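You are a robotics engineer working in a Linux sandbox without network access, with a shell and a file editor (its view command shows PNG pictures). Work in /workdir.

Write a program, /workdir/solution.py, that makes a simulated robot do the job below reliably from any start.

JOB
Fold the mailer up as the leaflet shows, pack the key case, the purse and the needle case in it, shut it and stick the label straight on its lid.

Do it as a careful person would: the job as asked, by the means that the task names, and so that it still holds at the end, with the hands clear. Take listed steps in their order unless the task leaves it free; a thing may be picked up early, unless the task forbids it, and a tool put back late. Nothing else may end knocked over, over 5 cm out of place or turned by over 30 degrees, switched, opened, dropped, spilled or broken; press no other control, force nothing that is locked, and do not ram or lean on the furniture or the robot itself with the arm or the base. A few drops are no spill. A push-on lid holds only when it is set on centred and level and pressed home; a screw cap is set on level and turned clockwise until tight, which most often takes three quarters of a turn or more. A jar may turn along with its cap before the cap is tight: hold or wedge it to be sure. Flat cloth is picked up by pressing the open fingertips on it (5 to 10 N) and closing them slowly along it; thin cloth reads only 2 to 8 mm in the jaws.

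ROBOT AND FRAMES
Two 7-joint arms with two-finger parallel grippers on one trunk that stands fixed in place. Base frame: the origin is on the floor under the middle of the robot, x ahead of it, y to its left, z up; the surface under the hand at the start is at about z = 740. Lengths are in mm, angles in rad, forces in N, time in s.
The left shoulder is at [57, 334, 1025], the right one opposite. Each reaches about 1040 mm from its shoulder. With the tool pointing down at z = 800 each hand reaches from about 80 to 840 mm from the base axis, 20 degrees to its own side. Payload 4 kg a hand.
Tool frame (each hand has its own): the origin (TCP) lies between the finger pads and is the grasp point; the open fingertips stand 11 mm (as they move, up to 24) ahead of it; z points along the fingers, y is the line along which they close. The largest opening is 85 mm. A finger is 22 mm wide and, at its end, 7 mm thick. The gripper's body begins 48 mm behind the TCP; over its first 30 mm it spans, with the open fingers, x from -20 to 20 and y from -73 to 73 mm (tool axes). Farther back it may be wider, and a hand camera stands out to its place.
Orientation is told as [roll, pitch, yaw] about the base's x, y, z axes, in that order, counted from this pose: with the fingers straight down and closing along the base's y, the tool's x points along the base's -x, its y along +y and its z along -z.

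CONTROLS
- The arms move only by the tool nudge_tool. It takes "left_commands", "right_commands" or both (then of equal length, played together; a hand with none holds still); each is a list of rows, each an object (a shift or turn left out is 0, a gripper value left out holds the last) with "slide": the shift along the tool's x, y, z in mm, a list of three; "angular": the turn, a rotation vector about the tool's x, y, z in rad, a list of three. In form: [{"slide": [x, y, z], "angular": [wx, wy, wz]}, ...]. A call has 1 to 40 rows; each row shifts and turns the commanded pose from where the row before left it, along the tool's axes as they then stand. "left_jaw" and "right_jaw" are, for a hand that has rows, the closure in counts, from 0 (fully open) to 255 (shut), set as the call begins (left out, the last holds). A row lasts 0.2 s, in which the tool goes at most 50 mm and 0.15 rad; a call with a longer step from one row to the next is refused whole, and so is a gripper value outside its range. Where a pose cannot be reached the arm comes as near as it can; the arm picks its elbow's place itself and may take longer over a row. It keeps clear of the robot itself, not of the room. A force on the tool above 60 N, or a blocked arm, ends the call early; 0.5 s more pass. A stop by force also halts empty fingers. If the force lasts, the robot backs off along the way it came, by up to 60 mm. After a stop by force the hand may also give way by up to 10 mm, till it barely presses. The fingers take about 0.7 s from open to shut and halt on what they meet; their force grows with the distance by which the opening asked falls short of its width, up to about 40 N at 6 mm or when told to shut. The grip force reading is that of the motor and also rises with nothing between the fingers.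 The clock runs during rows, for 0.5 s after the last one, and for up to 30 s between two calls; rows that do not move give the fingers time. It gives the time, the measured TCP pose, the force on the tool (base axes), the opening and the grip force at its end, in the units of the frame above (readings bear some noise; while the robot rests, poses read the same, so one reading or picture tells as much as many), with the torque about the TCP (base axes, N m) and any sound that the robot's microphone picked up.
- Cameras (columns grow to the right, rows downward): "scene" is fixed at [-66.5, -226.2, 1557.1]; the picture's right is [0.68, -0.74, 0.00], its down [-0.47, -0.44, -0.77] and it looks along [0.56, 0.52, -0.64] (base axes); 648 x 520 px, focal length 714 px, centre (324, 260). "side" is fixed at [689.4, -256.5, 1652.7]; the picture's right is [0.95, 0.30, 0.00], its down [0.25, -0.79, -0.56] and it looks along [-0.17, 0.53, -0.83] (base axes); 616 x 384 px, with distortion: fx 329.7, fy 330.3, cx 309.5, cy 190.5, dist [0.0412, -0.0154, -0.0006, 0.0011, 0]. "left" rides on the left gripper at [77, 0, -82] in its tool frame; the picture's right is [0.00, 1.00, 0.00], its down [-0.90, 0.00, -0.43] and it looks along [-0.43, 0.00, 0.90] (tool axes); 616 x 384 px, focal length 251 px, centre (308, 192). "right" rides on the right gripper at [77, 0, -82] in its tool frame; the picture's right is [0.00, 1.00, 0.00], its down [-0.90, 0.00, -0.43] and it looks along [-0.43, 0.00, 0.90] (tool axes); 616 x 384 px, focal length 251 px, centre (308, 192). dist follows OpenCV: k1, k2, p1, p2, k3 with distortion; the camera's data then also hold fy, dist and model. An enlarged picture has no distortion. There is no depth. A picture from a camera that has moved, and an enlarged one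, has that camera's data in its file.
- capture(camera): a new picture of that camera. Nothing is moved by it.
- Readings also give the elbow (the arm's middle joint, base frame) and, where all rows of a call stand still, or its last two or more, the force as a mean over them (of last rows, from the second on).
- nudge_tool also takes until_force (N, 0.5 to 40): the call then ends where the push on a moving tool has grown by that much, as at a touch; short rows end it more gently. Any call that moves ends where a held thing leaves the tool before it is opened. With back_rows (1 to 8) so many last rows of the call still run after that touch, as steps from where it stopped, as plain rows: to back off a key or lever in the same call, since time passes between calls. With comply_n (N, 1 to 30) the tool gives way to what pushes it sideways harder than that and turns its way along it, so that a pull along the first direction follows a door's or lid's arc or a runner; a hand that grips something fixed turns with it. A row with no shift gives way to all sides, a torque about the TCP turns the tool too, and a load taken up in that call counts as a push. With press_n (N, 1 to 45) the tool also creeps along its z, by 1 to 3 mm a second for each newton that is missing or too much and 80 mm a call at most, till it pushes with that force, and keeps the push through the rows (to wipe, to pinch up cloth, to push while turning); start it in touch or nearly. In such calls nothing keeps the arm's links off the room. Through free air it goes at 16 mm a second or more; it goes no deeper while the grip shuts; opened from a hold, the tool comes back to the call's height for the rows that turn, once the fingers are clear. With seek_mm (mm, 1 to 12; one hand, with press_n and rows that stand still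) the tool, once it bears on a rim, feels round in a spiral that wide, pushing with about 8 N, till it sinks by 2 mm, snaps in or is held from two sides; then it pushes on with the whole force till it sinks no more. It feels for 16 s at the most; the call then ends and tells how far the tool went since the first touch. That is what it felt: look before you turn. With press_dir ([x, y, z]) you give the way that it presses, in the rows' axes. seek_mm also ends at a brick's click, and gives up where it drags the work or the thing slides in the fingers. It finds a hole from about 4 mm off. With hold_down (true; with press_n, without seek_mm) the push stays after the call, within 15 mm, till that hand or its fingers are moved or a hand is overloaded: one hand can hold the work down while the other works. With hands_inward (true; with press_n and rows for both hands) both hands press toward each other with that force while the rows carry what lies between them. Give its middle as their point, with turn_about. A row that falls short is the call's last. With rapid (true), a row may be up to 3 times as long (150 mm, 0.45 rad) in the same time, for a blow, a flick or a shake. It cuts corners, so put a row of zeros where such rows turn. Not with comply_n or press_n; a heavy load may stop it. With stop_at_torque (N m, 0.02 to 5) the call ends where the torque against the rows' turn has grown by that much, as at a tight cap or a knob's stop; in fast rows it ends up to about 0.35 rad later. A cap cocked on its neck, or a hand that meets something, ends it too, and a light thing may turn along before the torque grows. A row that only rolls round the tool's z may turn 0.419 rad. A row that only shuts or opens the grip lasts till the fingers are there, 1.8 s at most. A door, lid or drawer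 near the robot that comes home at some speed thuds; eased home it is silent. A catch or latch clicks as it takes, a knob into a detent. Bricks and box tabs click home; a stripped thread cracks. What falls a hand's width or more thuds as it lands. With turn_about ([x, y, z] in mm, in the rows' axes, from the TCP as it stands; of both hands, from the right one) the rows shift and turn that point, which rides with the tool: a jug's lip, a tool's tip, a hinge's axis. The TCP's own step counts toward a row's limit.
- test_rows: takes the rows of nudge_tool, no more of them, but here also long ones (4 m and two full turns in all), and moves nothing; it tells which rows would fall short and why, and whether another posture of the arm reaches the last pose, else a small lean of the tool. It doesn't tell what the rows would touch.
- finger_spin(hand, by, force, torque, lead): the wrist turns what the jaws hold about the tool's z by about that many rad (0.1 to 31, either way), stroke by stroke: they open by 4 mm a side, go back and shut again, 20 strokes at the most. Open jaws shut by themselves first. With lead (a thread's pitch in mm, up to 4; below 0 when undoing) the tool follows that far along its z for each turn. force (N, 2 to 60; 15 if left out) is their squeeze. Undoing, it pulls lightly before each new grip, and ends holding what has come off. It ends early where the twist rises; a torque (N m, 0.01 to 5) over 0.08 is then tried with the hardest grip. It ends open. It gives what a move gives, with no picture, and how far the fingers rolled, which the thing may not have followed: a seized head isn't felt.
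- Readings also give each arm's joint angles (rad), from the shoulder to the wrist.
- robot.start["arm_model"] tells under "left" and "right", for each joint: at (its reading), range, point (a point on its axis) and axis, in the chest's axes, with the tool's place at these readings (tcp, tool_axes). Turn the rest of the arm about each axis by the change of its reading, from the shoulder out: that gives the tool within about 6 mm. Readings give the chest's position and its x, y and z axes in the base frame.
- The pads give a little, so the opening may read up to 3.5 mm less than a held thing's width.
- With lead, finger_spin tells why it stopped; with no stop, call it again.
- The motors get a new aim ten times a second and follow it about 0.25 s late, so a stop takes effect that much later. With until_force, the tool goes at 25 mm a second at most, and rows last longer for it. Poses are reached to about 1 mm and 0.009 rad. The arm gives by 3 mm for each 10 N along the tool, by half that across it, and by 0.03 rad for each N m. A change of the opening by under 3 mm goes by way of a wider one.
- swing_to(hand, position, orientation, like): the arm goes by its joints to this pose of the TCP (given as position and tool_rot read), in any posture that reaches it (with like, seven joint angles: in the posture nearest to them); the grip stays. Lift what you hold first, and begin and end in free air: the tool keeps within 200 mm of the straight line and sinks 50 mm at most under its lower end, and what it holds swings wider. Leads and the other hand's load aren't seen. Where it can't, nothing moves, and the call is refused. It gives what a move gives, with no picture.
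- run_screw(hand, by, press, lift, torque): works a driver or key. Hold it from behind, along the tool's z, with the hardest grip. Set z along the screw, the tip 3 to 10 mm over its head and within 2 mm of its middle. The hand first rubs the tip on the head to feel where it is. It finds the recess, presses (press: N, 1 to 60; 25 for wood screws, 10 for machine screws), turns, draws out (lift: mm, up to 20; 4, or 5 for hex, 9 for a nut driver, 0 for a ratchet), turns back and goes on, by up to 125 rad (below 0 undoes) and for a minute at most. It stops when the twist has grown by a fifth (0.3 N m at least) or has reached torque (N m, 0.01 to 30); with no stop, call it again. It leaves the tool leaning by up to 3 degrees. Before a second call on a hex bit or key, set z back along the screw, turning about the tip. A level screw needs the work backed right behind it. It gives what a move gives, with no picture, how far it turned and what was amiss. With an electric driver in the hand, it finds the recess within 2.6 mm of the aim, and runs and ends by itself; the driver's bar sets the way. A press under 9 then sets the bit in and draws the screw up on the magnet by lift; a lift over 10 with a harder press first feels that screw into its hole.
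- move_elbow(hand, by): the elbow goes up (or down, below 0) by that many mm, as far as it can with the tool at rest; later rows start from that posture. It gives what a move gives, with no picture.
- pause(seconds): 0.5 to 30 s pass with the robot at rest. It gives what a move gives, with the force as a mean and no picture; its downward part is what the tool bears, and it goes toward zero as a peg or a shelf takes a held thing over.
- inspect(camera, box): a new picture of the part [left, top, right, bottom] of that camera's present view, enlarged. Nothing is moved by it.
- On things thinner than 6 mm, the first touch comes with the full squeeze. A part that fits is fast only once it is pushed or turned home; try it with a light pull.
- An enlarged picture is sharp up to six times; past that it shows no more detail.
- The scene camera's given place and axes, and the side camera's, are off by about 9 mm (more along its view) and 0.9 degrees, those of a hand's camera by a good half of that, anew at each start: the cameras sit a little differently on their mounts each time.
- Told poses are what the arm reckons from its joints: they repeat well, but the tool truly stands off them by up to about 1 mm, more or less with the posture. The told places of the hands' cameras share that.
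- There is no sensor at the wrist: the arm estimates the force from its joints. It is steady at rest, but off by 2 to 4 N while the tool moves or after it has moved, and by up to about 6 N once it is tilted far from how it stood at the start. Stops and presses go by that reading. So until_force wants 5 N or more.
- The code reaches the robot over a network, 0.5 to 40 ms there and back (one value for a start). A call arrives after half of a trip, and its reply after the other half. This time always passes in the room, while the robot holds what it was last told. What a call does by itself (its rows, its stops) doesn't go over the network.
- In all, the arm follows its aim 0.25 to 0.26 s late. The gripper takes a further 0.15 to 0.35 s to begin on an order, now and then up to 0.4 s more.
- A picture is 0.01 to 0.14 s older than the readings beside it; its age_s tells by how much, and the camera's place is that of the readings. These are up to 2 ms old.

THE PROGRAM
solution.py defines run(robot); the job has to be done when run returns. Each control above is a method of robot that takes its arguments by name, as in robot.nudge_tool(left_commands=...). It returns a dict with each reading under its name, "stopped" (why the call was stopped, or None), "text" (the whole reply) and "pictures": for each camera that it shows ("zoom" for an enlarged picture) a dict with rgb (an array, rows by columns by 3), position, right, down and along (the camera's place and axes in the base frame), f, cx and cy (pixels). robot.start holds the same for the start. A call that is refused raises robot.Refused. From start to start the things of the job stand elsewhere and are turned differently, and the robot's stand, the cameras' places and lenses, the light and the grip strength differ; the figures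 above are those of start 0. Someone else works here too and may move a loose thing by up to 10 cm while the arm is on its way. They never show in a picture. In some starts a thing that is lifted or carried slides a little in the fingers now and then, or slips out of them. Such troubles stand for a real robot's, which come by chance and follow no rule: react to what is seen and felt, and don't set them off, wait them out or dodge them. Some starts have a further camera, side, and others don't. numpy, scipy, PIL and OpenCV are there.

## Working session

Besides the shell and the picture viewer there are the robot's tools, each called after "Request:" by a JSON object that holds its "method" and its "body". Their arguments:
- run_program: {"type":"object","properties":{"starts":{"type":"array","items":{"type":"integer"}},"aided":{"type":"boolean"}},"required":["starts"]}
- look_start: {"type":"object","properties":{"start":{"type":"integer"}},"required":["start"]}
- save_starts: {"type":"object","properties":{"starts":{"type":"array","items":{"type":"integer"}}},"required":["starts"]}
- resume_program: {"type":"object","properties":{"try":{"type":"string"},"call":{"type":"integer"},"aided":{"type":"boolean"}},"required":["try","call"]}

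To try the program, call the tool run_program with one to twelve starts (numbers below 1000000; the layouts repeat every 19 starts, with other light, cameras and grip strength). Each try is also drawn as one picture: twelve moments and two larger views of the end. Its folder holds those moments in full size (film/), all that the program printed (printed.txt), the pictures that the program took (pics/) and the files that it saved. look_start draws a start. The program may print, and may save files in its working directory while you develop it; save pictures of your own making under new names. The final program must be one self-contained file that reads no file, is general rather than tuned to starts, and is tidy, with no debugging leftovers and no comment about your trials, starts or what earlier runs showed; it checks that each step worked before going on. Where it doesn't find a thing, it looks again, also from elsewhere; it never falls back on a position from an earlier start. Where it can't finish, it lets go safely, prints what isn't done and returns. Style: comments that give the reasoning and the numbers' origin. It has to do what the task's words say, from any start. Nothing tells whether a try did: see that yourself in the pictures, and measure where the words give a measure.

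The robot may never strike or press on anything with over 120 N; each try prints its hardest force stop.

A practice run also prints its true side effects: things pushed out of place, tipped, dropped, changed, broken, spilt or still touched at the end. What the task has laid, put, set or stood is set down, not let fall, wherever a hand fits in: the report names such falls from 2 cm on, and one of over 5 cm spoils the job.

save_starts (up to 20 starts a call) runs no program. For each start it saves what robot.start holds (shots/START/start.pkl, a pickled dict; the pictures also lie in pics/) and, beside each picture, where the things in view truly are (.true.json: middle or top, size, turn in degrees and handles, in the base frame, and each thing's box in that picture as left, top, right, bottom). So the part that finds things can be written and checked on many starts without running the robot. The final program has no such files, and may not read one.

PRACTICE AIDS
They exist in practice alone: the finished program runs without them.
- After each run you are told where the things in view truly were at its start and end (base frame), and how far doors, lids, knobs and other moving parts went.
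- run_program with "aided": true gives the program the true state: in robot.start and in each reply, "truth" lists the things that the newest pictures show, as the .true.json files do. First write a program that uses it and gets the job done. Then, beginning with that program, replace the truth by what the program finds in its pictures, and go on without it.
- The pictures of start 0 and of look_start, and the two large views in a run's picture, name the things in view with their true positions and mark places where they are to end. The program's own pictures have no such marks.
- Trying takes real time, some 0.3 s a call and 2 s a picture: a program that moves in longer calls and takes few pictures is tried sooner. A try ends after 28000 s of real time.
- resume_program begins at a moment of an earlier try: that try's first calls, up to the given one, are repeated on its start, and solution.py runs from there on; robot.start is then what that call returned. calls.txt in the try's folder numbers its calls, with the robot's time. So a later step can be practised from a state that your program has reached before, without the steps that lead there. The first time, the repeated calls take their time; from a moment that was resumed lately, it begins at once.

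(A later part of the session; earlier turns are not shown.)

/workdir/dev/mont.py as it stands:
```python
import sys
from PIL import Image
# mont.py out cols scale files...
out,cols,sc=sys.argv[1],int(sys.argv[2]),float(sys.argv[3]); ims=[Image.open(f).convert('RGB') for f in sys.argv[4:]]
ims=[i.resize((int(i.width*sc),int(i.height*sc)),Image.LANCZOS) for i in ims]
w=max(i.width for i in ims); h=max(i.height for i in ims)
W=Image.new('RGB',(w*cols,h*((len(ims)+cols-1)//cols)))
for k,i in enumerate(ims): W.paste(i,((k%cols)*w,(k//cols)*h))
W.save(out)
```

Request:
{"method": "run_program", "body": {"starts": [142,135,137,141,136], "aided": true}}

```text
start 142: the program ran to its end; ended at 108 s after 83 calls; force stops 0; side effects: or label is still touched; or label does not stay where it was left; picture: runs/101_start142/film.png
truly, at the start (base frame, mm): mailer middle [527.0, 213.0, 741.0], turned -120.0 degrees; key case middle [479.0, 590.0, 748.0], turned 115.0 degrees; mailer inside top [530.0, 211.0, 743.0], turned -120.0 degrees; purse middle [714.0, 549.0, 749.0], turned -86.0 degrees; needle case middle [615.0, 547.0, 748.0], turned -40.0 degrees; label middle [695.0, -71.0, 815.0], turned -91.0 degrees; mailer right inner wall middle [422.0, 33.0, 741.0], turned to 0.0 degrees (shut 90.0, open 0.0); mailer right wall top middle [441.0, 65.0, 741.0], turned to 0.0 degrees (shut 90.0, open 0.0); mailer right front ear middle [383.0, 155.0, 741.0], turned to -0.0 degrees (shut 90.0, open 0.0); mailer right outer wall middle [460.0, 98.0, 741.0], turned to 0.0 degrees (shut 90.0, open 0.0); mailer left front ear middle [507.0, 366.0, 741.0], turned to -0.0 degrees (shut 90.0, open 0.0); button tin middle [30.0, 650.0, 1017.0],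 turned 0.0 degrees; lid middle [30.0, 650.0, 1093.0], turned 0.0 degrees; mailer right back ear middle [547.0, 59.0, 741.0], turned to 0.0 degrees (shut 90.0, open 0.0); mailer front wall middle [444.0, 261.0, 741.0], turned to 0.0 degrees (shut 90.0, open 0.0); mailer left outer wall middle [594.0, 328.0, 741.0], turned to 0.0 degrees (shut 90.0, open 0.0)
truly, at the end (base frame, mm): mailer middle [527.0, 213.0, 741.0], turned -120.0 degrees; key case middle [479.0, 590.0, 748.0], turned 115.0 degrees; mailer inside top [530.0, 211.0, 743.0], turned -120.0 degrees; purse middle [714.0, 549.0, 749.0], turned -86.0 degrees; needle case middle [615.0, 547.0, 748.0], turned -40.0 degrees; label middle [527.0, 50.0, 852.0], turned -95.0 degrees; mailer right outer wall middle [460.0, 98.0, 741.0], turned to -0.0 degrees (shut 90.0, open 0.0); mailer right back ear middle [547.0, 59.0, 741.0], turned to 0.0 degrees (shut 90.0, open 0.0); mailer right wall top middle [441.0, 65.0, 741.0], turned to 0.0 degrees (shut 90.0, open 0.0); mailer right inner wall middle [422.0, 33.0, 741.0], turned to 0.0 degrees (shut 90.0, open 0.0); mailer back wall middle [610.0, 164.0, 741.0], turned to -0.0 degrees (shut 90.0, open 0.0); mailer right front ear middle [383.0, 155.0, 741.0], turned to -0.0 degrees (shut 90.0, open 0.0); mailer right lid wing middle [635.0, 19.0, 741.0], turned to 0.0 degrees (shut 90.0, open 0.0); mailer front wall middle [444.0, 261.0, 741.0], turned to 0.0 degrees (shut 90.0, open 0.0); mailer lid middle [691.0, 117.0, 741.0], turned to -0.0 degrees (shut 90.0, open 0.0); mailer left front ear middle [507.0, 366.0, 741.0], turned to -0.0 degrees (shut 90.0, open 0.0)
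truly, parts that move: mailer right inner wall turns from 90 (shut) to 0 (open) degrees: 0 at the start, 0 to 0 on the way, 0 at the end; mailer right wall top turns from 90 (shut) to 0 (open) degrees: 0 at the start, 0 to 0 on the way, 0 at the end; mailer right front ear turns from 90 (shut) to 0 (open) degrees: -0 at the start, -0 to -0 on the way, -0 at the end; mailer right outer wall turns from 90 (shut) to 0 (open) degrees: 0 at the start, 0 to 0 on the way, -0 at the end; mailer left front ear turns from 90 (shut) to 0 (open) degrees: -0 at the start, -0 to -0 on the way, -0 at the end; mailer right back ear turns from 90 (shut) to 0 (open) degrees: 0 at the start, 0 to 0 on the way, 0 at the end; mailer front wall turns from 90 (shut) to 0 (open) degrees: 0 at the start, 0 to 0 on the way, 0 at the end; mailer left outer wall turns from 90 (shut) to 0 (open) degrees: 0 at the start, 0 to 0 on the way, -0 at the end

start 135: the program ran to its end; ended at 111 s after 82 calls; force stops 0; side effects: or label is still touched; or label does not stay where it was left; picture: runs/101_start135/film.png
truly, at the start (base frame, mm): mailer middle [451.0, 257.0, 741.0], turned -97.0 degrees; key case middle [398.0, 598.0, 748.0], turned -158.0 degrees; mailer inside top [455.0, 256.0, 743.0], turned -97.0 degrees; purse middle [427.0, 734.0, 749.0], turned -160.0 degrees; needle case middle [673.0, 538.0, 748.0], turned -25.0 degrees; label middle [777.0, 87.0, 815.0], turned -72.0 degrees; mailer left front ear middle [371.0, 390.0, 741.0], turned to -0.0 degrees (shut 90.0, open 0.0); mailer left inner wall middle [475.0, 464.0, 741.0], turned to 0.0 degrees (shut 90.0, open 0.0); mailer left wall top middle [471.0, 427.0, 741.0], turned to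 0.0 degrees (shut 90.0, open 0.0); mailer left outer wall middle [466.0, 389.0, 741.0], turned to 0.0 degrees (shut 90.0, open 0.0); mailer front wall middle [356.0, 268.0, 741.0], turned to 0.0 degrees (shut 90.0, open 0.0); mailer right inner wall middle [426.0, 50.0, 741.0], turned to 0.0 degrees (shut 90.0, open 0.0); mailer left back ear middle [559.0, 367.0, 741.0], turned to 0.0 degrees (shut 90.0, open 0.0); mailer right wall top middle [430.0, 87.0, 741.0], turned to 0.0 degrees (shut 90.0, open 0.0); mailer right outer wall middle [435.0, 125.0, 741.0], turned to 0.0 degrees (shut 90.0, open 0.0); mailer right front ear middle [342.0, 147.0, 741.0], turned to -0.0 degrees (shut 90.0, open 0.0)
truly, at the end (base frame, mm): mailer middle [451.0, 257.0, 741.0], turned -97.0 degrees; key case middle [398.0, 598.0, 748.0], turned -158.0 degrees; mailer inside top [455.0, 256.0, 743.0], turned -97.0 degrees; purse middle [427.0, 734.0, 749.0], turned -160.0 degrees; needle case middle [673.0, 538.0, 748.0], turned -25.0 degrees; label middle [532.0, 28.0, 860.0], turned -85.0 degrees; mailer right inner wall middle [426.0, 50.0, 741.0], turned to 0.0 degrees (shut 90.0, open 0.0); mailer right back ear middle [530.0, 124.0, 741.0], turned to 0.0 degrees (shut 90.0, open 0.0); mailer right wall top middle [430.0, 87.0, 741.0], turned to 0.0 degrees (shut 90.0, open 0.0); mailer right outer wall middle [435.0, 125.0, 741.0], turned to -0.0 degrees (shut 90.0, open 0.0); mailer right lid wing middle [627.0, 122.0, 741.0], turned to 0.0 degrees (shut 90.0, open 0.0); leather gusset middle [593.0, -153.0, 805.0], turned -90.0 degrees; mailer right front ear middle [342.0, 147.0, 741.0], turned to -0.0 degrees (shut 90.0, open 0.0); mailer back wall middle [546.0,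 245.0, 741.0], turned to -0.0 degrees (shut 90.0, open 0.0); pocket wall middle [534.0, -205.0, 805.0], turned -90.0 degrees; mailer left back ear middle [559.0, 367.0, 741.0], turned to 0.0 degrees (shut 90.0, open 0.0)
truly, parts that move: mailer left front ear turns from 90 (shut) to 0 (open) degrees: -0 at the start, -0 to -0 on the way, -0 at the end; mailer left inner wall turns from 90 (shut) to 0 (open) degrees: 0 at the start, 0 to 0 on the way, 0 at the end; mailer left wall top turns from 90 (shut) to 0 (open) degrees: 0 at the start, 0 to 0 on the way, 0 at the end; mailer left outer wall turns from 90 (shut) to 0 (open) degrees: 0 at the start, 0 to 0 on the way, -0 at the end; mailer front wall turns from 90 (shut) to 0 (open) degrees: 0 at the start, 0 to 0 on the way, 0 at the end; mailer right inner wall turns from 90 (shut) to 0 (open) degrees: 0 at the start, 0 to 0 on the way, 0 at the end; mailer left back ear turns from 90 (shut) to 0 (open) degrees: 0 at the start, 0 to 0 on the way, 0 at the end; mailer right wall top turns from 90 (shut) to 0 (open) degrees: 0 at the start, 0 to 0 on the way, 0 at the end

start 137: the program ran to its end; ended at 113 s after 82 calls; force stops 0; side effects: or label is still touched; or label does not stay where it was left; picture: runs/101_start137/film.png
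truly, at the start (base frame, mm): mailer middle [593.0, 240.0, 741.0], turned -105.0 degrees; key case middle [422.0, 522.0, 748.0], turned 95.0 degrees; mailer inside top [597.0, 239.0, 743.0], turned -105.0 degrees; purse middle [479.0, 633.0, 749.0], turned 39.0 degrees; needle case middle [509.0, 483.0, 748.0], turned -123.0 degrees; label middle [727.0, -20.0, 815.0], turned -127.0 degrees; mailer right front ear middle [471.0, 145.0, 741.0], turned to -0.0 degrees (shut 90.0, open 0.0); mailer right inner wall middle [540.0, 39.0, 741.0], turned to 0.0 degrees (shut 90.0, open 0.0); mailer right wall top middle [550.0, 75.0, 741.0], turned to 0.0 degrees (shut 90.0, open 0.0); mailer left front ear middle [533.0, 382.0, 741.0], turned to -0.0 degrees (shut 90.0, open 0.0); mailer right outer wall middle [560.0, 111.0, 741.0], turned to 0.0 degrees (shut 90.0, open 0.0); mailer front wall middle [501.0, 264.0, 741.0], turned to 0.0 degrees (shut 90.0, open 0.0); mailer left wall top middle [637.0, 405.0, 741.0], turned to 0.0 degrees (shut 90.0, open 0.0); mailer left outer wall middle [627.0, 369.0, 741.0], turned to 0.0 degrees (shut 90.0, open 0.0); mailer left inner wall middle [646.0, 441.0, 741.0], turned to 0.0 degrees (shut 90.0, open 0.0); top frame middle [465.0, -255.0, 761.0], turned -90.0 degrees
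truly, at the end (base frame, mm): mailer middle [593.0, 240.0, 741.0], turned -105.0 degrees; key case middle [422.0, 522.0, 748.0], turned 95.0 degrees; mailer inside top [597.0, 239.0, 743.0], turned -105.0 degrees; purse middle [479.0, 633.0, 749.0], turned 39.0 degrees; needle case middle [509.0, 483.0, 748.0], turned -123.0 degrees; label middle [542.0, 2.0, 855.0], turned -79.0 degrees; mailer right inner wall middle [540.0, 39.0, 741.0], turned to 0.0 degrees (shut 90.0, open 0.0); mailer right wall top middle [550.0, 75.0, 741.0], turned to 0.0 degrees (shut 90.0, open 0.0); mailer right outer wall middle [560.0, 111.0, 741.0], turned to -0.0 degrees (shut 90.0, open 0.0); mailer right front ear middle [471.0, 145.0, 741.0], turned to -0.0 degrees (shut 90.0, open 0.0); mailer right back ear middle [654.0, 97.0, 741.0], turned to 0.0 degrees (shut 90.0, open 0.0); leather gusset middle [643.0, -203.0, 805.0], turned -90.0 degrees; mailer left front ear middle [533.0, 382.0, 741.0], turned to -0.0 degrees (shut 90.0, open 0.0); label feeder middle [753.0, -43.0, 777.0], turned -125.0 degrees; mailer front wall middle [501.0, 264.0, 741.0], turned to 0.0 degrees (shut 90.0, open 0.0); mailer left outer wall middle [627.0, 369.0, 741.0], turned to -0.0 degrees (shut 90.0, open 0.0)
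truly, parts that move: mailer right front ear turns from 90 (shut) to 0 (open) degrees: -0 at the start, -0 to -0 on the way, -0 at the end; mailer right inner wall turns from 90 (shut) to 0 (open) degrees: 0 at the start, 0 to 0 on the way, 0 at the end; mailer right wall top turns from 90 (shut) to 0 (open) degrees: 0 at the start, 0 to 0 on the way, 0 at the end; mailer left front ear turns from 90 (shut) to 0 (open) degrees: -0 at the start, -0 to -0 on the way, -0 at the end; mailer right outer wall turns from 90 (shut) to 0 (open) degrees: 0 at the start, 0 to 0 on the way, -0 at the end; mailer front wall turns from 90 (shut) to 0 (open) degrees: 0 at the start, 0 to 0 on the way, 0 at the end; mailer left wall top turns from 90 (shut) to 0 (open) degrees: 0 at the start, 0 to 0 on the way, 0 at the end; mailer left outer wall turns from 90 (shut) to 0 (open) degrees: 0 at the start, 0 to 0 on the way, -0 at the end

start 141: the program ran to its end; ended at 107 s after 82 calls; force stops 0; side effects: or label is still touched; or label does not stay where it was left; picture: runs/101_start141/film.png
truly, at the start (base frame, mm): mailer middle [372.0, 331.0, 741.0], turned -105.0 degrees; key case middle [326.0, 596.0, 748.0], turned -96.0 degrees; mailer inside top [375.0, 330.0, 743.0], turned -105.0 degrees; purse middle [603.0, 492.0, 749.0], turned -64.0 degrees; needle case middle [460.0, 751.0, 748.0], turned -81.0 degrees; label middle [668.0, 40.0, 815.0], turned -59.0 degrees; mailer right inner wall middle [319.0, 129.0, 741.0], turned to 0.0 degrees (shut 90.0, open 0.0); mailer right wall top middle [328.0, 165.0, 741.0], turned to 0.0 degrees (shut 90.0, open 0.0); leather gusset middle [543.0, -153.0, 805.0], turned -90.0 degrees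; pocket wall middle [484.0, -205.0, 805.0], turned -90.0 degrees; mailer right back ear middle [432.0, 188.0, 741.0], turned to 0.0 degrees (shut 90.0, open 0.0); top frame middle [365.0, -205.0, 761.0], turned -90.0 degrees; mailer right outer wall middle [338.0, 202.0, 741.0], turned to 0.0 degrees (shut 90.0, open 0.0); frame rest middle [365.0, -205.0, 748.0], turned -90.0 degrees; mailer right lid wing middle [528.0, 173.0, 741.0], turned to 0.0 degrees (shut 90.0, open 0.0); mailer left outer wall middle [405.0, 459.0, 741.0], turned to 0.0 degrees (shut 90.0, open 0.0)
truly, at the end (base frame, mm): mailer middle [372.0, 331.0, 741.0], turned -105.0 degrees; key case middle [326.0, 596.0, 748.0], turned -96.0 degrees; mailer inside top [375.0, 330.0, 743.0], turned -105.0 degrees; purse middle [603.0, 492.0, 749.0], turned -64.0 degrees; needle case middle [460.0, 751.0, 748.0], turned -81.0 degrees; label middle [528.0, 24.0, 855.0], turned -87.0 degrees; mailer right lid wing middle [528.0, 173.0, 741.0], turned to 0.0 degrees (shut 90.0, open 0.0); mailer right back ear middle [432.0, 188.0, 741.0], turned to 0.0 degrees (shut 90.0, open 0.0); leather gusset middle [543.0, -153.0, 805.0], turned -90.0 degrees; label feeder middle [696.0, 56.0, 777.0], turned -58.0 degrees; mailer right inner wall middle [319.0, 129.0, 741.0], turned to 0.0 degrees (shut 90.0, open 0.0); mailer right wall top middle [328.0, 165.0, 741.0], turned to 0.0 degrees (shut 90.0, open 0.0); pocket wall middle [484.0, -205.0, 805.0], turned -90.0 degrees; mailer right outer wall middle [338.0, 202.0, 741.0], turned to -0.0 degrees (shut 90.0, open 0.0); mailer left lid wing middle [585.0, 391.0, 741.0], turned to 0.0 degrees (shut 90.0, open 0.0); plain wall middle [595.0, -205.0,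 805.0], turned -90.0 degrees
truly, parts that move: mailer right inner wall turns from 90 (shut) to 0 (open) degrees: 0 at the start, 0 to 0 on the way, 0 at the end; mailer right wall top turns from 90 (shut) to 0 (open) degrees: 0 at the start, 0 to 0 on the way, 0 at the end; mailer right back ear turns from 90 (shut) to 0 (open) degrees: 0 at the start, 0 to 0 on the way, 0 at the end; mailer right outer wall turns from 90 (shut) to 0 (open) degrees: 0 at the start, 0 to 0 on the way, -0 at the end; mailer right lid wing turns from 90 (shut) to 0 (open) degrees: 0 at the start, 0 to 0 on the way, 0 at the end; mailer left outer wall turns from 90 (shut) to 0 (open) degrees: 0 at the start, 0 to 0 on the way, 0 at the end; mailer left inner wall turns from 90 (shut) to 0 (open) degrees: 0 at the start, 0 to 0 on the way, 0 at the end; mailer left wall top turns from 90 (shut) to 0 (open) degrees: 0 at the start, 0 to 0 on the way, 0 at the end

start 136: the program ran to its end; ended at 111 s after 83 calls; force stops 0; side effects: or label is still touched; or label does not stay where it was left; picture: runs/101_start136/film.png
truly, at the start (base frame, mm): mailer middle [409.0, 266.0, 741.0], turned -97.0 degrees; key case middle [376.0, 573.0, 748.0], turned 154.0 degrees; mailer inside top [412.0, 265.0, 743.0], turned -97.0 degrees; purse middle [564.0, 605.0, 749.0], turned 5.0 degrees; needle case middle [296.0, 469.0, 748.0], turned 178.0 degrees; label middle [575.0, 5.0, 815.0], turned -78.0 degrees; mailer right inner wall middle [383.0, 59.0, 741.0], turned to 0.0 degrees (shut 90.0, open 0.0); mailer right wall top middle [388.0, 96.0, 741.0], turned to 0.0 degrees (shut 90.0, open 0.0); mailer right outer wall middle [392.0, 134.0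, 741.0], turned to 0.0 degrees (shut 90.0, open 0.0); leather gusset middle [493.0, -153.0, 805.0], turned -90.0 degrees; mailer left inner wall middle [434.0, 472.0, 741.0], turned to 0.0 degrees (shut 90.0, open 0.0); mailer right front ear middle [300.0, 156.0, 741.0], turned to -0.0 degrees (shut 90.0, open 0.0); mailer right back ear middle [487.0, 133.0, 741.0], turned to 0.0 degrees (shut 90.0, open 0.0); pocket wall middle [434.0, -205.0, 805.0], turned -90.0 degrees; mailer left wall top middle [429.0, 435.0, 741.0], turned to 0.0 degrees (shut 90.0, open 0.0); label feeder middle [611.0, 12.0, 777.0], turned -78.0 degrees
truly, at the end (base frame, mm): mailer middle [409.0, 266.0, 741.0], turned -97.0 degrees; key case middle [376.0, 573.0, 748.0], turned 154.0 degrees; mailer inside top [412.0, 265.0, 743.0], turned -97.0 degrees; purse middle [564.0, 605.0, 749.0], turned 5.0 degrees; needle case middle [296.0, 469.0, 748.0], turned 178.0 degrees; label middle [523.0, 39.0, 853.0], turned -91.0 degrees; label feeder middle [609.0, 11.0, 777.0], turned -77.0 degrees; mailer right back ear middle [487.0, 133.0, 741.0], turned to 0.0 degrees (shut 90.0, open 0.0); mailer right lid wing middle [584.0, 130.0, 741.0], turned to 0.0 degrees (shut 90.0, open 0.0); mailer right wall top middle [388.0, 96.0, 741.0], turned to 0.0 degrees (shut 90.0, open 0.0); mailer right inner wall middle [383.0, 59.0, 741.0], turned to 0.0 degrees (shut 90.0, open 0.0); mailer right outer wall middle [392.0, 134.0, 741.0], turned to -0.0 degrees (shut 90.0, open 0.0); leather gusset middle [493.0, -153.0, 805.0], turned -90.0 degrees; mailer back wall middle [504.0, 254.0, 741.0], turned to -0.0 degrees (shut 90.0, open 0.0); mailer lid middle [598.0, 243.0, 741.0], turned to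 0.0 degrees (shut 90.0, open 0.0); mailer right front ear middle [300.0, 156.0, 741.0], turned to -0.0 degrees (shut 90.0, open 0.0)
truly, parts that move: mailer right inner wall turns from 90 (shut) to 0 (open) degrees: 0 at the start, 0 to 0 on the way, 0 at the end; mailer right wall top turns from 90 (shut) to 0 (open) degrees: 0 at the start, 0 to 0 on the way, 0 at the end; mailer right outer wall turns from 90 (shut) to 0 (open) degrees: 0 at the start, 0 to 0 on the way, -0 at the end; mailer left inner wall turns from 90 (shut) to 0 (open) degrees: 0 at the start, 0 to 0 on the way, 0 at the end; mailer right front ear turns from 90 (shut) to 0 (open) degrees: -0 at the start, -0 to -0 on the way, -0 at the end; mailer right back ear turns from 90 (shut) to 0 (open) degrees: 0 at the start, 0 to 0 on the way, 0 at the end; mailer left wall top turns from 90 (shut) to 0 (open) degrees: 0 at the start, 0 to 0 on the way, 0 at the end; mailer left back ear turns from 90 (shut) to 0 (open) degrees: 0 at the start, 0 to 0 on the way, 0 at the end
```

```bash
cd /workdir; for s in 142 135 137 141 136; do echo == $s; grep "askew\|short\|STOP\|DONE\|Failed\|limit" runs/101_start$s/log.txt | cut -c1-200; grep "'right'\] R" runs/101_start$s/log.txt | tail -2 | cut -c1-260; done; python dev/mont.py tmp/m101.png 3 0.7 $(for s in 142 135 137 141 136; do ls runs/101_start$s/pics/*scene.png | tail -1; done)
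```

```text
== 142
askew -10
DONE
#60 ['right'] R [550.1 255.1 843.1 -50.6  14.   82. ] wrist [ 296.8  325.1 1044.4] elbow [284.1, 17.0, 1104.8] [1.02, 1.39, -0.93, 0.63, 1.83, 1.62, -0.17] Lelbow [360.1, 253.1, 1309.8] None
#61 ['right'] R [520.1  74.2 897.1 -50.7  13.6  82.2] wrist [ 266.3  142.1 1098.5] elbow [370.1, -126.0, 1223.1] [0.6, 1.09, -1.09, 1.56, 1.75, 1.75, -0.6] Lelbow [360.1, 253.1, 1309.8] None
== 135
askew 10
DONE
#59 ['right'] R [549.4 248.3 842.9 -51.9  -9.2  92.6] wrist [ 290.1  202.6 1043.4] elbow [357.0, -73.9, 1177.9] [0.73, 1.21, -0.95, 1.32, 1.96, 1.35, -0.53] Lelbow [365.1, 273.2, 1308.9] None
#60 ['right'] R [519.   52.3 897.3 -51.8  -9.2  92.6] wrist [ 260.     6.6 1098.4] elbow [371.0, -220.1, 1285.8] [0.37, 0.92, -1.06, 2.01, 1.95, 1.37, -0.8] Lelbow [365.1, 273.2, 1308.9] None
== 137
askew 30
DONE
#59 ['right'] R [552.  243.8 840.6 -48.  -31.9 103.3] wrist [ 319.    89.  1017.6] elbow [411.0, -162.1, 1185.0] [0.47, 1.19, -0.99, 1.68, 2.37, 1.09, -0.76] Lelbow [365.1, 274.0, 1309.1] None
#60 ['right'] R [523.8  35.4 892.4 -47.9 -32.1 103.5] wrist [ 291.5 -120.3 1069.4] elbow [401.0, -336.0, 1271.9] [0.01, 0.96, -1.1, 2.28, 2.5, 1.13, -0.95] Lelbow [365.1, 274.0, 1309.1] None
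== 141
  #40 limit right [-0.3, 1.52, -1.21, 2.16, 3.04, 1.07, -0.24]
  #41 limit right [-0.26, 1.54, -1.2, 2.05, 3.04, 1.01, -0.23]
  #42 limit right [-0.26, 1.54, -1.2, 2.05, 3.05, 1.01, -0.23]
askew 10
DONE
#59 ['right'] R [549.7 247.2 843.5 -51.6  -8.9  92.2] wrist [ 291.6  202.6 1045.8] elbow [372.1, -79.9, 1158.2] [0.7, 1.26, -1.07, 1.32, 2.04, 1.42, -0.49] Lelbow [361.1, 257.8, 1308.9] None
#60 ['right'] R [518.3  52.1 897.  -51.7  -9.1  92.3] wrist [ 259.9    6.7 1098.7] elbow [397.0, -229.0, 1255.8] [0.32, 1.0, -1.19, 2.01, 1.99, 1.49, -0.76] Lelbow [361.1, 257.8, 1308.9] None
== 136
askew 0
DONE
#60 ['right'] R [548.9 250.7 843.5 -51.9   2.7  87.1] wrist [ 288.5  264.5 1047.4] elbow [335.0, -33.0, 1140.0] [0.84, 1.31, -1.02, 1.04, 1.92, 1.53, -0.36] Lelbow [360.9, 258.1, 1310.0] None
#61 ['right'] R [517.8  62.4 898.  -52.    2.4  87.2] wrist [ 257.2   74.3 1101.7] elbow [383.0, -175.0, 1246.1] [0.47, 1.03, -1.14, 1.8, 1.84, 1.62, -0.69] Lelbow [360.9, 258.1, 1310.0] None
```

View /workdir/tmp/m101.png

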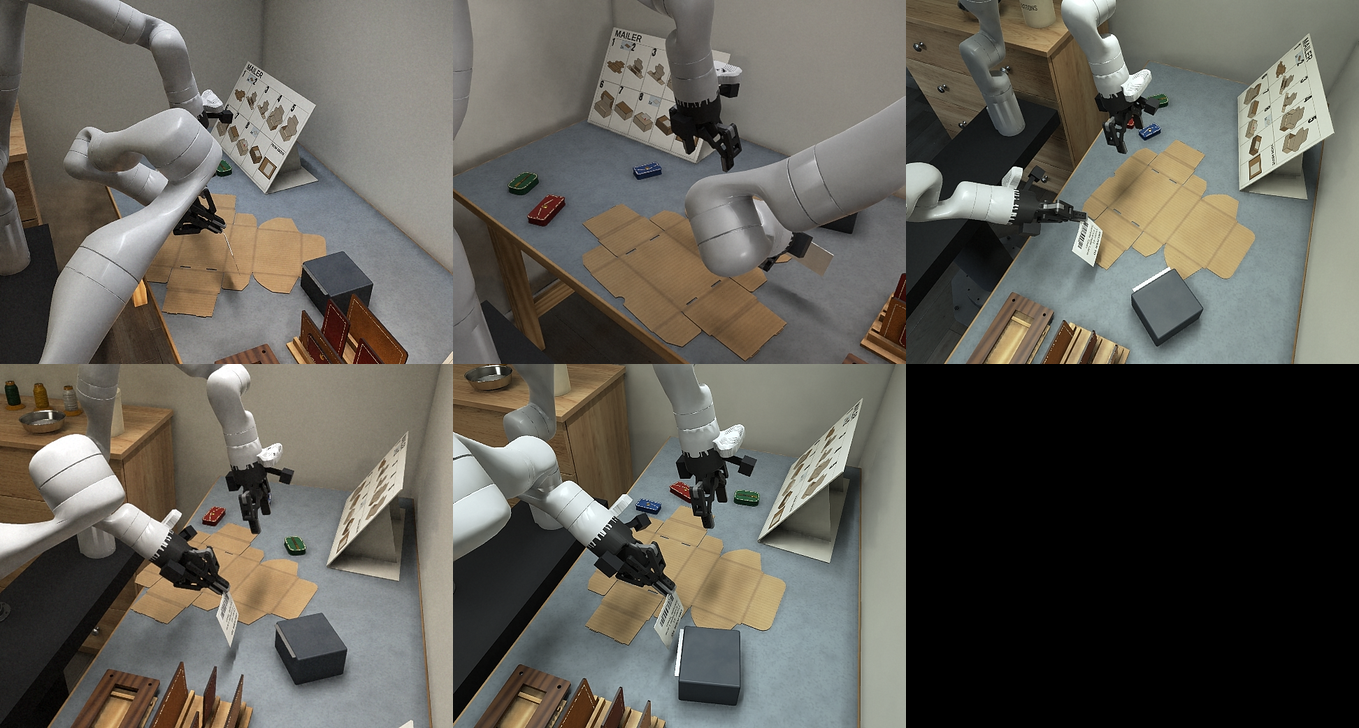

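```bash
cd /workdir; cp -r src tmp/src_102; dev/build.sh final; awk 'length>120' solution.py | wc -l; grep -nE "open\(|pickle|truth|log\(" solution.py | head; diff tmp/src_099/f_job.py src/f_job.py
```

```text
2278 solution.py
0
616:        red, green, blue = np.moveaxis(np.log(picture['rgb'].astype(np.float32) + 8), -1, 0)   # 8 tames dark grain
969:    even &= soft[..., 0] + view.camera.table[0] < np.log(CLIPPED + 8)   # not white paper that dazzles the camera
937,938c937,939
<         arms.go({'right': [backed(loose, 25)]}, speed=25)
<         arms.go({'right': [shifted(backed(loose, 120), 0, -150, 60)]})
---
>         arms.go({'right': [backed(loose, 30)]}, speed=25)
>         # It leaves sideways, since its wrist may lie under the left upper arm. Most of the way is enough.
>         arms.move({'right': [shifted(backed(loose, 70), 0, -190, 30)]})
```

Request:
{"method": "run_program", "body": {"starts": [148,149,150,151,152,153,154,155,156,157,158,161]}}

```text
start 148: the program ran to its end; ended at 1061 s after 590 calls; force stops 1, the hardest at 60 N; side effects: none; picture: runs/102_start148/film.png
truly, at the start (base frame, mm): mailer middle [600.0, 301.0, 741.0], turned -117.0 degrees; key case middle [540.0, 553.0, 748.0], turned -113.0 degrees; mailer inside top [603.0, 300.0, 743.0], turned -117.0 degrees; purse middle [680.0, 652.0, 749.0], turned 77.0 degrees; needle case middle [791.0, 423.0, 748.0], turned -6.0 degrees; label middle [757.0, -6.0, 815.0], turned -103.0 degrees; mailer right inner wall middle [506.0, 116.0, 741.0], turned to 0.0 degrees (shut 90.0, open 0.0); mailer right wall top middle [523.0, 149.0, 741.0], turned to 0.0 degrees (shut 90.0, open 0.0); mailer right outer wall middle [540.0, 183.0, 741.0], turned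 to 0.0 degrees (shut 90.0, open 0.0); lid middle [80.0, 650.0, 1093.0], turned 0.0 degrees; button tin middle [80.0, 650.0, 1017.0], turned 0.0 degrees; mailer right front ear middle [460.0, 235.0, 741.0], turned to -0.0 degrees (shut 90.0, open 0.0); mailer right back ear middle [629.0, 149.0, 741.0], turned to 0.0 degrees (shut 90.0, open 0.0); mailer left front ear middle [570.0, 453.0, 741.0], turned to -0.0 degrees (shut 90.0, open 0.0); mailer right lid wing middle [720.0, 115.0, 741.0], turned to 0.0 degrees (shut 90.0, open 0.0); mailer front wall middle [514.0, 344.0, 741.0], turned to 0.0 degrees (shut 90.0, open 0.0)
truly, at the end (base frame, mm): mailer middle [603.0, 238.0, 741.0], turned -92.0 degrees; key case middle [600.0, 237.0, 751.0], turned 179.0 degrees; mailer inside top [607.0, 238.0, 743.0], turned -92.0 degrees; purse middle [600.0, 238.0, 769.0], turned -2.0 degrees; needle case middle [605.0, 240.0, 786.0], turned -3.0 degrees; label middle [604.0, 216.0, 810.0], turned -91.0 degrees; mailer right wall top middle [601.0, 143.0, 810.0], turned to 92.0 degrees (shut 90.0, open 0.0); mailer right front ear middle [564.0, 144.0, 777.0], turned to 89.5 degrees (shut 90.0, open 0.0); mailer right outer wall middle [600.0, 139.0, 776.0], turned to 89.6 degrees (shut 90.0, open 0.0); mailer right lid wing middle [602.0, 150.0, 782.0], turned to 88.1 degrees (shut 90.0, open 0.0); mailer right inner wall middle [601.0, 146.0, 776.0], turned to 88.4 degrees (shut 90.0, open 0.0); mailer right back ear middle [634.0, 142.0, 774.0], turned to 89.6 degrees (shut 90.0, open 0.0); mailer left wall top middle [606.0, 333.0, 810.0], turned to 91.0 degrees (shut 90.0, open 0.0); mailer front wall middle [539.0, 239.0, 776.0], turned to 85.6 degrees (shut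 90.0, open 0.0); mailer lid middle [604.0, 238.0, 808.0], turned to 91.8 degrees (shut 90.0, open 0.0); mailer tuck flap middle [545.0, 239.0, 775.0], turned to 87.7 degrees (shut 90.0, open 0.0)
truly, parts that move: mailer right inner wall turns from 90 (shut) to 0 (open) degrees: 0 at the start, -0.1 to 139.8 on the way, 88.4 at the end; mailer right wall top turns from 90 (shut) to 0 (open) degrees: 0 at the start, -0.6 to 94 on the way, 92 at the end; mailer right outer wall turns from 90 (shut) to 0 (open) degrees: 0 at the start, -0.1 to 90.5 on the way, 89.6 at the end; mailer right front ear turns from 90 (shut) to 0 (open) degrees: -0 at the start, -16.4 to 149.7 on the way, 89.5 at the end; mailer right back ear turns from 90 (shut) to 0 (open) degrees: 0 at the start, -23.7 to 152.4 on the way, 89.6 at the end; mailer left front ear turns from 90 (shut) to 0 (open) degrees: -0 at the start, -16.4 to 147.6 on the way, 89.5 at the end; mailer right lid wing turns from 90 (shut) to 0 (open) degrees: 0 at the start, -1.5 to 96.9 on the way, 88.1 at the end; mailer front wall turns from 90 (shut) to 0 (open) degrees: 0 at the start, -0.1 to 142.4 on the way, 85.6 at the end
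The mailer is folded, packed, shut and labelled.

start 149: the program ran to its end; ended at 1051 s after 582 calls; force stops 0; side effects: none; picture: runs/102_start149/film.png
truly, at the start (base frame, mm): mailer middle [610.0, 221.0, 741.0], turned -86.0 degrees; key case middle [655.0, 575.0, 748.0], turned 21.0 degrees; mailer inside top [614.0, 221.0, 743.0], turned -86.0 degrees; purse middle [731.0, 476.0, 749.0], turned 156.0 degrees; needle case middle [458.0, 526.0, 748.0], turned 121.0 degrees; label middle [769.0, -1.0, 815.0], turned -91.0 degrees; mailer right front ear middle [525.0, 92.0, 741.0], turned to -0.0 degrees (shut 90.0, open 0.0); mailer left inner wall middle [595.0, 428.0, 741.0], turned to 0.0 degrees (shut 90.0, open 0.0); mailer right inner wall middle [626.0, 13.0, 741.0], turned to 0.0 degrees (shut 90.0, open 0.0); mailer right wall top middle [623.0, 50.0, 741.0], turned to 0.0 degrees (shut 90.0, open 0.0); mailer front wall middle [515.0, 214.0, 741.0], turned to 0.0 degrees (shut 90.0, open 0.0); mailer left wall top middle [598.0, 391.0, 741.0], turned to 0.0 degrees (shut 90.0, open 0.0); mailer right outer wall middle [620.0, 88.0, 741.0], turned to 0.0 degrees (shut 90.0, open 0.0); top frame middle [515.0, -255.0, 761.0], turned -90.0 degrees; mailer left front ear middle [507.0, 336.0, 741.0], turned to -0.0 degrees (shut 90.0, open 0.0); frame rest middle [515.0, -255.0, 748.0], turned -90.0 degrees
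truly, at the end (base frame, mm): mailer middle [602.0, 236.0, 741.0], turned -92.0 degrees; mailer inside top [606.0, 236.0, 743.0], turned -92.0 degrees; purse middle [600.0, 235.0, 769.0], turned 178.0 degrees; label middle [603.0, 214.0, 810.0], turned -93.0 degrees; mailer right wall top middle [599.0, 141.0, 810.0], turned to 92.9 degrees (shut 90.0, open 0.0); mailer right front ear middle [562.0, 142.0, 777.0], turned to 89.5 degrees (shut 90.0, open 0.0); mailer right outer wall middle [598.0, 138.0, 776.0], turned to 89.6 degrees (shut 90.0, open 0.0); mailer right lid wing middle [600.0, 148.0, 782.0], turned to 88.2 degrees (shut 90.0, open 0.0); mailer right inner wall middle [599.0, 144.0, 776.0], turned to 87.4 degrees (shut 90.0, open 0.0); mailer right back ear middle [632.0, 140.0, 774.0], turned to 89.6 degrees (shut 90.0, open 0.0); mailer left wall top middle [606.0, 331.0, 810.0], turned to 91.2 degrees (shut 90.0, open 0.0); mailer front wall middle [538.0, 238.0, 776.0], turned to 85.6 degrees (shut 90.0, open 0.0); mailer lid middle [603.0, 236.0, 808.0], turned to 91.2 degrees (shut 90.0, open 0.0); mailer tuck flap middle [543.0, 238.0, 775.0], turned to 88.4 degrees (shut 90.0, open 0.0); mailer left front ear middle [570.0, 332.0, 777.0], turned to 89.5 degrees (shut 90.0, open 0.0); mailer left lid wing middle [607.0, 324.0, 782.0], turned to 88.1 degrees (shut 90.0, open 0.0)
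truly, parts that move: mailer right front ear turns from 90 (shut) to 0 (open) degrees: -0 at the start, -17.9 to 150.2 on the way, 89.5 at the end; mailer left inner wall turns from 90 (shut) to 0 (open) degrees: 0 at the start, 0 to 138.9 on the way, 89.1 at the end; mailer right inner wall turns from 90 (shut) to 0 (open) degrees: 0 at the start, 0 to 137.5 on the way, 87.4 at the end; mailer right wall top turns from 90 (shut) to 0 (open) degrees: 0 at the start, -0.5 to 94.4 on the way, 92.9 at the end; mailer front wall turns from 90 (shut) to 0 (open) degrees: 0 at the start, -1.4 to 142.9 on the way, 85.6 at the end; mailer left wall top turns from 90 (shut) to 0 (open) degrees: 0 at the start, -0.4 to 93.7 on the way, 91.2 at the end; mailer right outer wall turns from 90 (shut) to 0 (open) degrees: 0 at the start, -0.1 to 90.5 on the way, 89.6 at the end; mailer left front ear turns from 90 (shut) to 0 (open) degrees: -0 at the start, -17.9 to 149.7 on the way, 89.5 at the end
The mailer is folded, packed, shut and labelled.

start 150: the program ran to its end; ended at 986 s after 550 calls; force stops 0; side effects: none; picture: runs/102_start150/film.png
truly, at the start (base frame, mm): mailer middle [446.0, 377.0, 741.0], turned -64.0 degrees; key case middle [597.0, 661.0, 748.0], turned 165.0 degrees; mailer inside top [450.0, 378.0, 743.0], turned -64.0 degrees; purse middle [318.0, 679.0, 749.0], turned -95.0 degrees; needle case middle [421.0, 746.0, 748.0], turned 82.0 degrees; label middle [606.0, 61.0, 815.0], turned -65.0 degrees; pocket wall middle [484.0, -155.0, 805.0], turned -90.0 degrees; leather gusset middle [543.0, -103.0, 805.0], turned -90.0 degrees; mailer left back ear middle [477.0, 528.0, 741.0], turned to 0.0 degrees (shut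 90.0, open 0.0); top frame middle [365.0, -155.0, 761.0], turned -90.0 degrees; mailer left lid wing middle [568.0, 562.0, 741.0], turned to 0.0 degrees (shut 90.0, open 0.0); mailer left wall top middle [371.0, 530.0, 741.0], turned to 0.0 degrees (shut 90.0, open 0.0); mailer left inner wall middle [354.0, 563.0, 741.0], turned to 0.0 degrees (shut 90.0, open 0.0); frame rest middle [365.0, -155.0, 748.0], turned -90.0 degrees; mailer left outer wall middle [388.0, 496.0, 741.0], turned to 0.0 degrees (shut 90.0, open 0.0); mailer right front ear middle [415.0, 225.0, 741.0], turned to -0.0 degrees (shut 90.0, open 0.0)
truly, at the end (base frame, mm): mailer middle [602.0, 296.0, 741.0], turned -92.0 degrees; key case middle [599.0, 295.0, 751.0], turned 179.0 degrees; mailer inside top [606.0, 296.0, 743.0], turned -92.0 degrees; purse middle [601.0, 295.0, 769.0], turned -5.0 degrees; needle case middle [603.0, 297.0, 786.0], turned -2.0 degrees; label middle [602.0, 274.0, 810.0], turned -92.0 degrees; mailer right wall top middle [599.0, 201.0, 810.0], turned to 93.4 degrees (shut 90.0, open 0.0); mailer right front ear middle [563.0, 202.0, 777.0], turned to 89.5 degrees (shut 90.0, open 0.0); mailer right outer wall middle [599.0, 198.0, 776.0], turned to 89.6 degrees (shut 90.0, open 0.0); mailer right lid wing middle [601.0, 209.0, 782.0], turned to 88.1 degrees (shut 90.0, open 0.0); mailer right inner wall middle [600.0, 205.0, 776.0], turned to 86.9 degrees (shut 90.0, open 0.0); label feeder middle [633.0, 74.0, 777.0], turned -64.0 degrees; mailer right back ear middle [633.0, 200.0, 774.0], turned to 89.6 degrees (shut 90.0, open 0.0); mailer left wall top middle [605.0, 392.0, 810.0], turned to 92.9 degrees (shut 90.0, open 0.0); mailer front wall middle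 [538.0, 298.0, 776.0], turned to 85.7 degrees (shut 90.0, open 0.0); mailer tuck flap middle [543.0, 298.0, 775.0], turned to 88.4 degrees (shut 90.0, open 0.0)
truly, parts that move: mailer left back ear turns from 90 (shut) to 0 (open) degrees: 0 at the start, -25.8 to 141.2 on the way, 89.6 at the end; mailer left lid wing turns from 90 (shut) to 0 (open) degrees: 0 at the start, -1.2 to 95.4 on the way, 88.1 at the end; mailer left wall top turns from 90 (shut) to 0 (open) degrees: 0 at the start, -0.4 to 94.2 on the way, 92.9 at the end; mailer left inner wall turns from 90 (shut) to 0 (open) degrees: 0 at the start, 0 to 139.3 on the way, 87.5 at the end; mailer left outer wall turns from 90 (shut) to 0 (open) degrees: 0 at the start, 0 to 90.4 on the way, 89.6 at the end; mailer right front ear turns from 90 (shut) to 0 (open) degrees: -0 at the start, -18.1 to 145.5 on the way, 89.5 at the end; mailer back wall turns from 90 (shut) to 0 (open) degrees: -0 at the start, -0.1 to 147 on the way, 91 at the end; mailer lid turns from 90 (shut) to 0 (open) degrees: -0 at the start, -0.1 to 91.2 on the way, 91.2 at the end
The mailer is folded, packed, shut and labelled.

start 151: the program ran to its end; ended at 1020 s after 553 calls; force stops 0; side effects: none; picture: runs/102_start151/film.png
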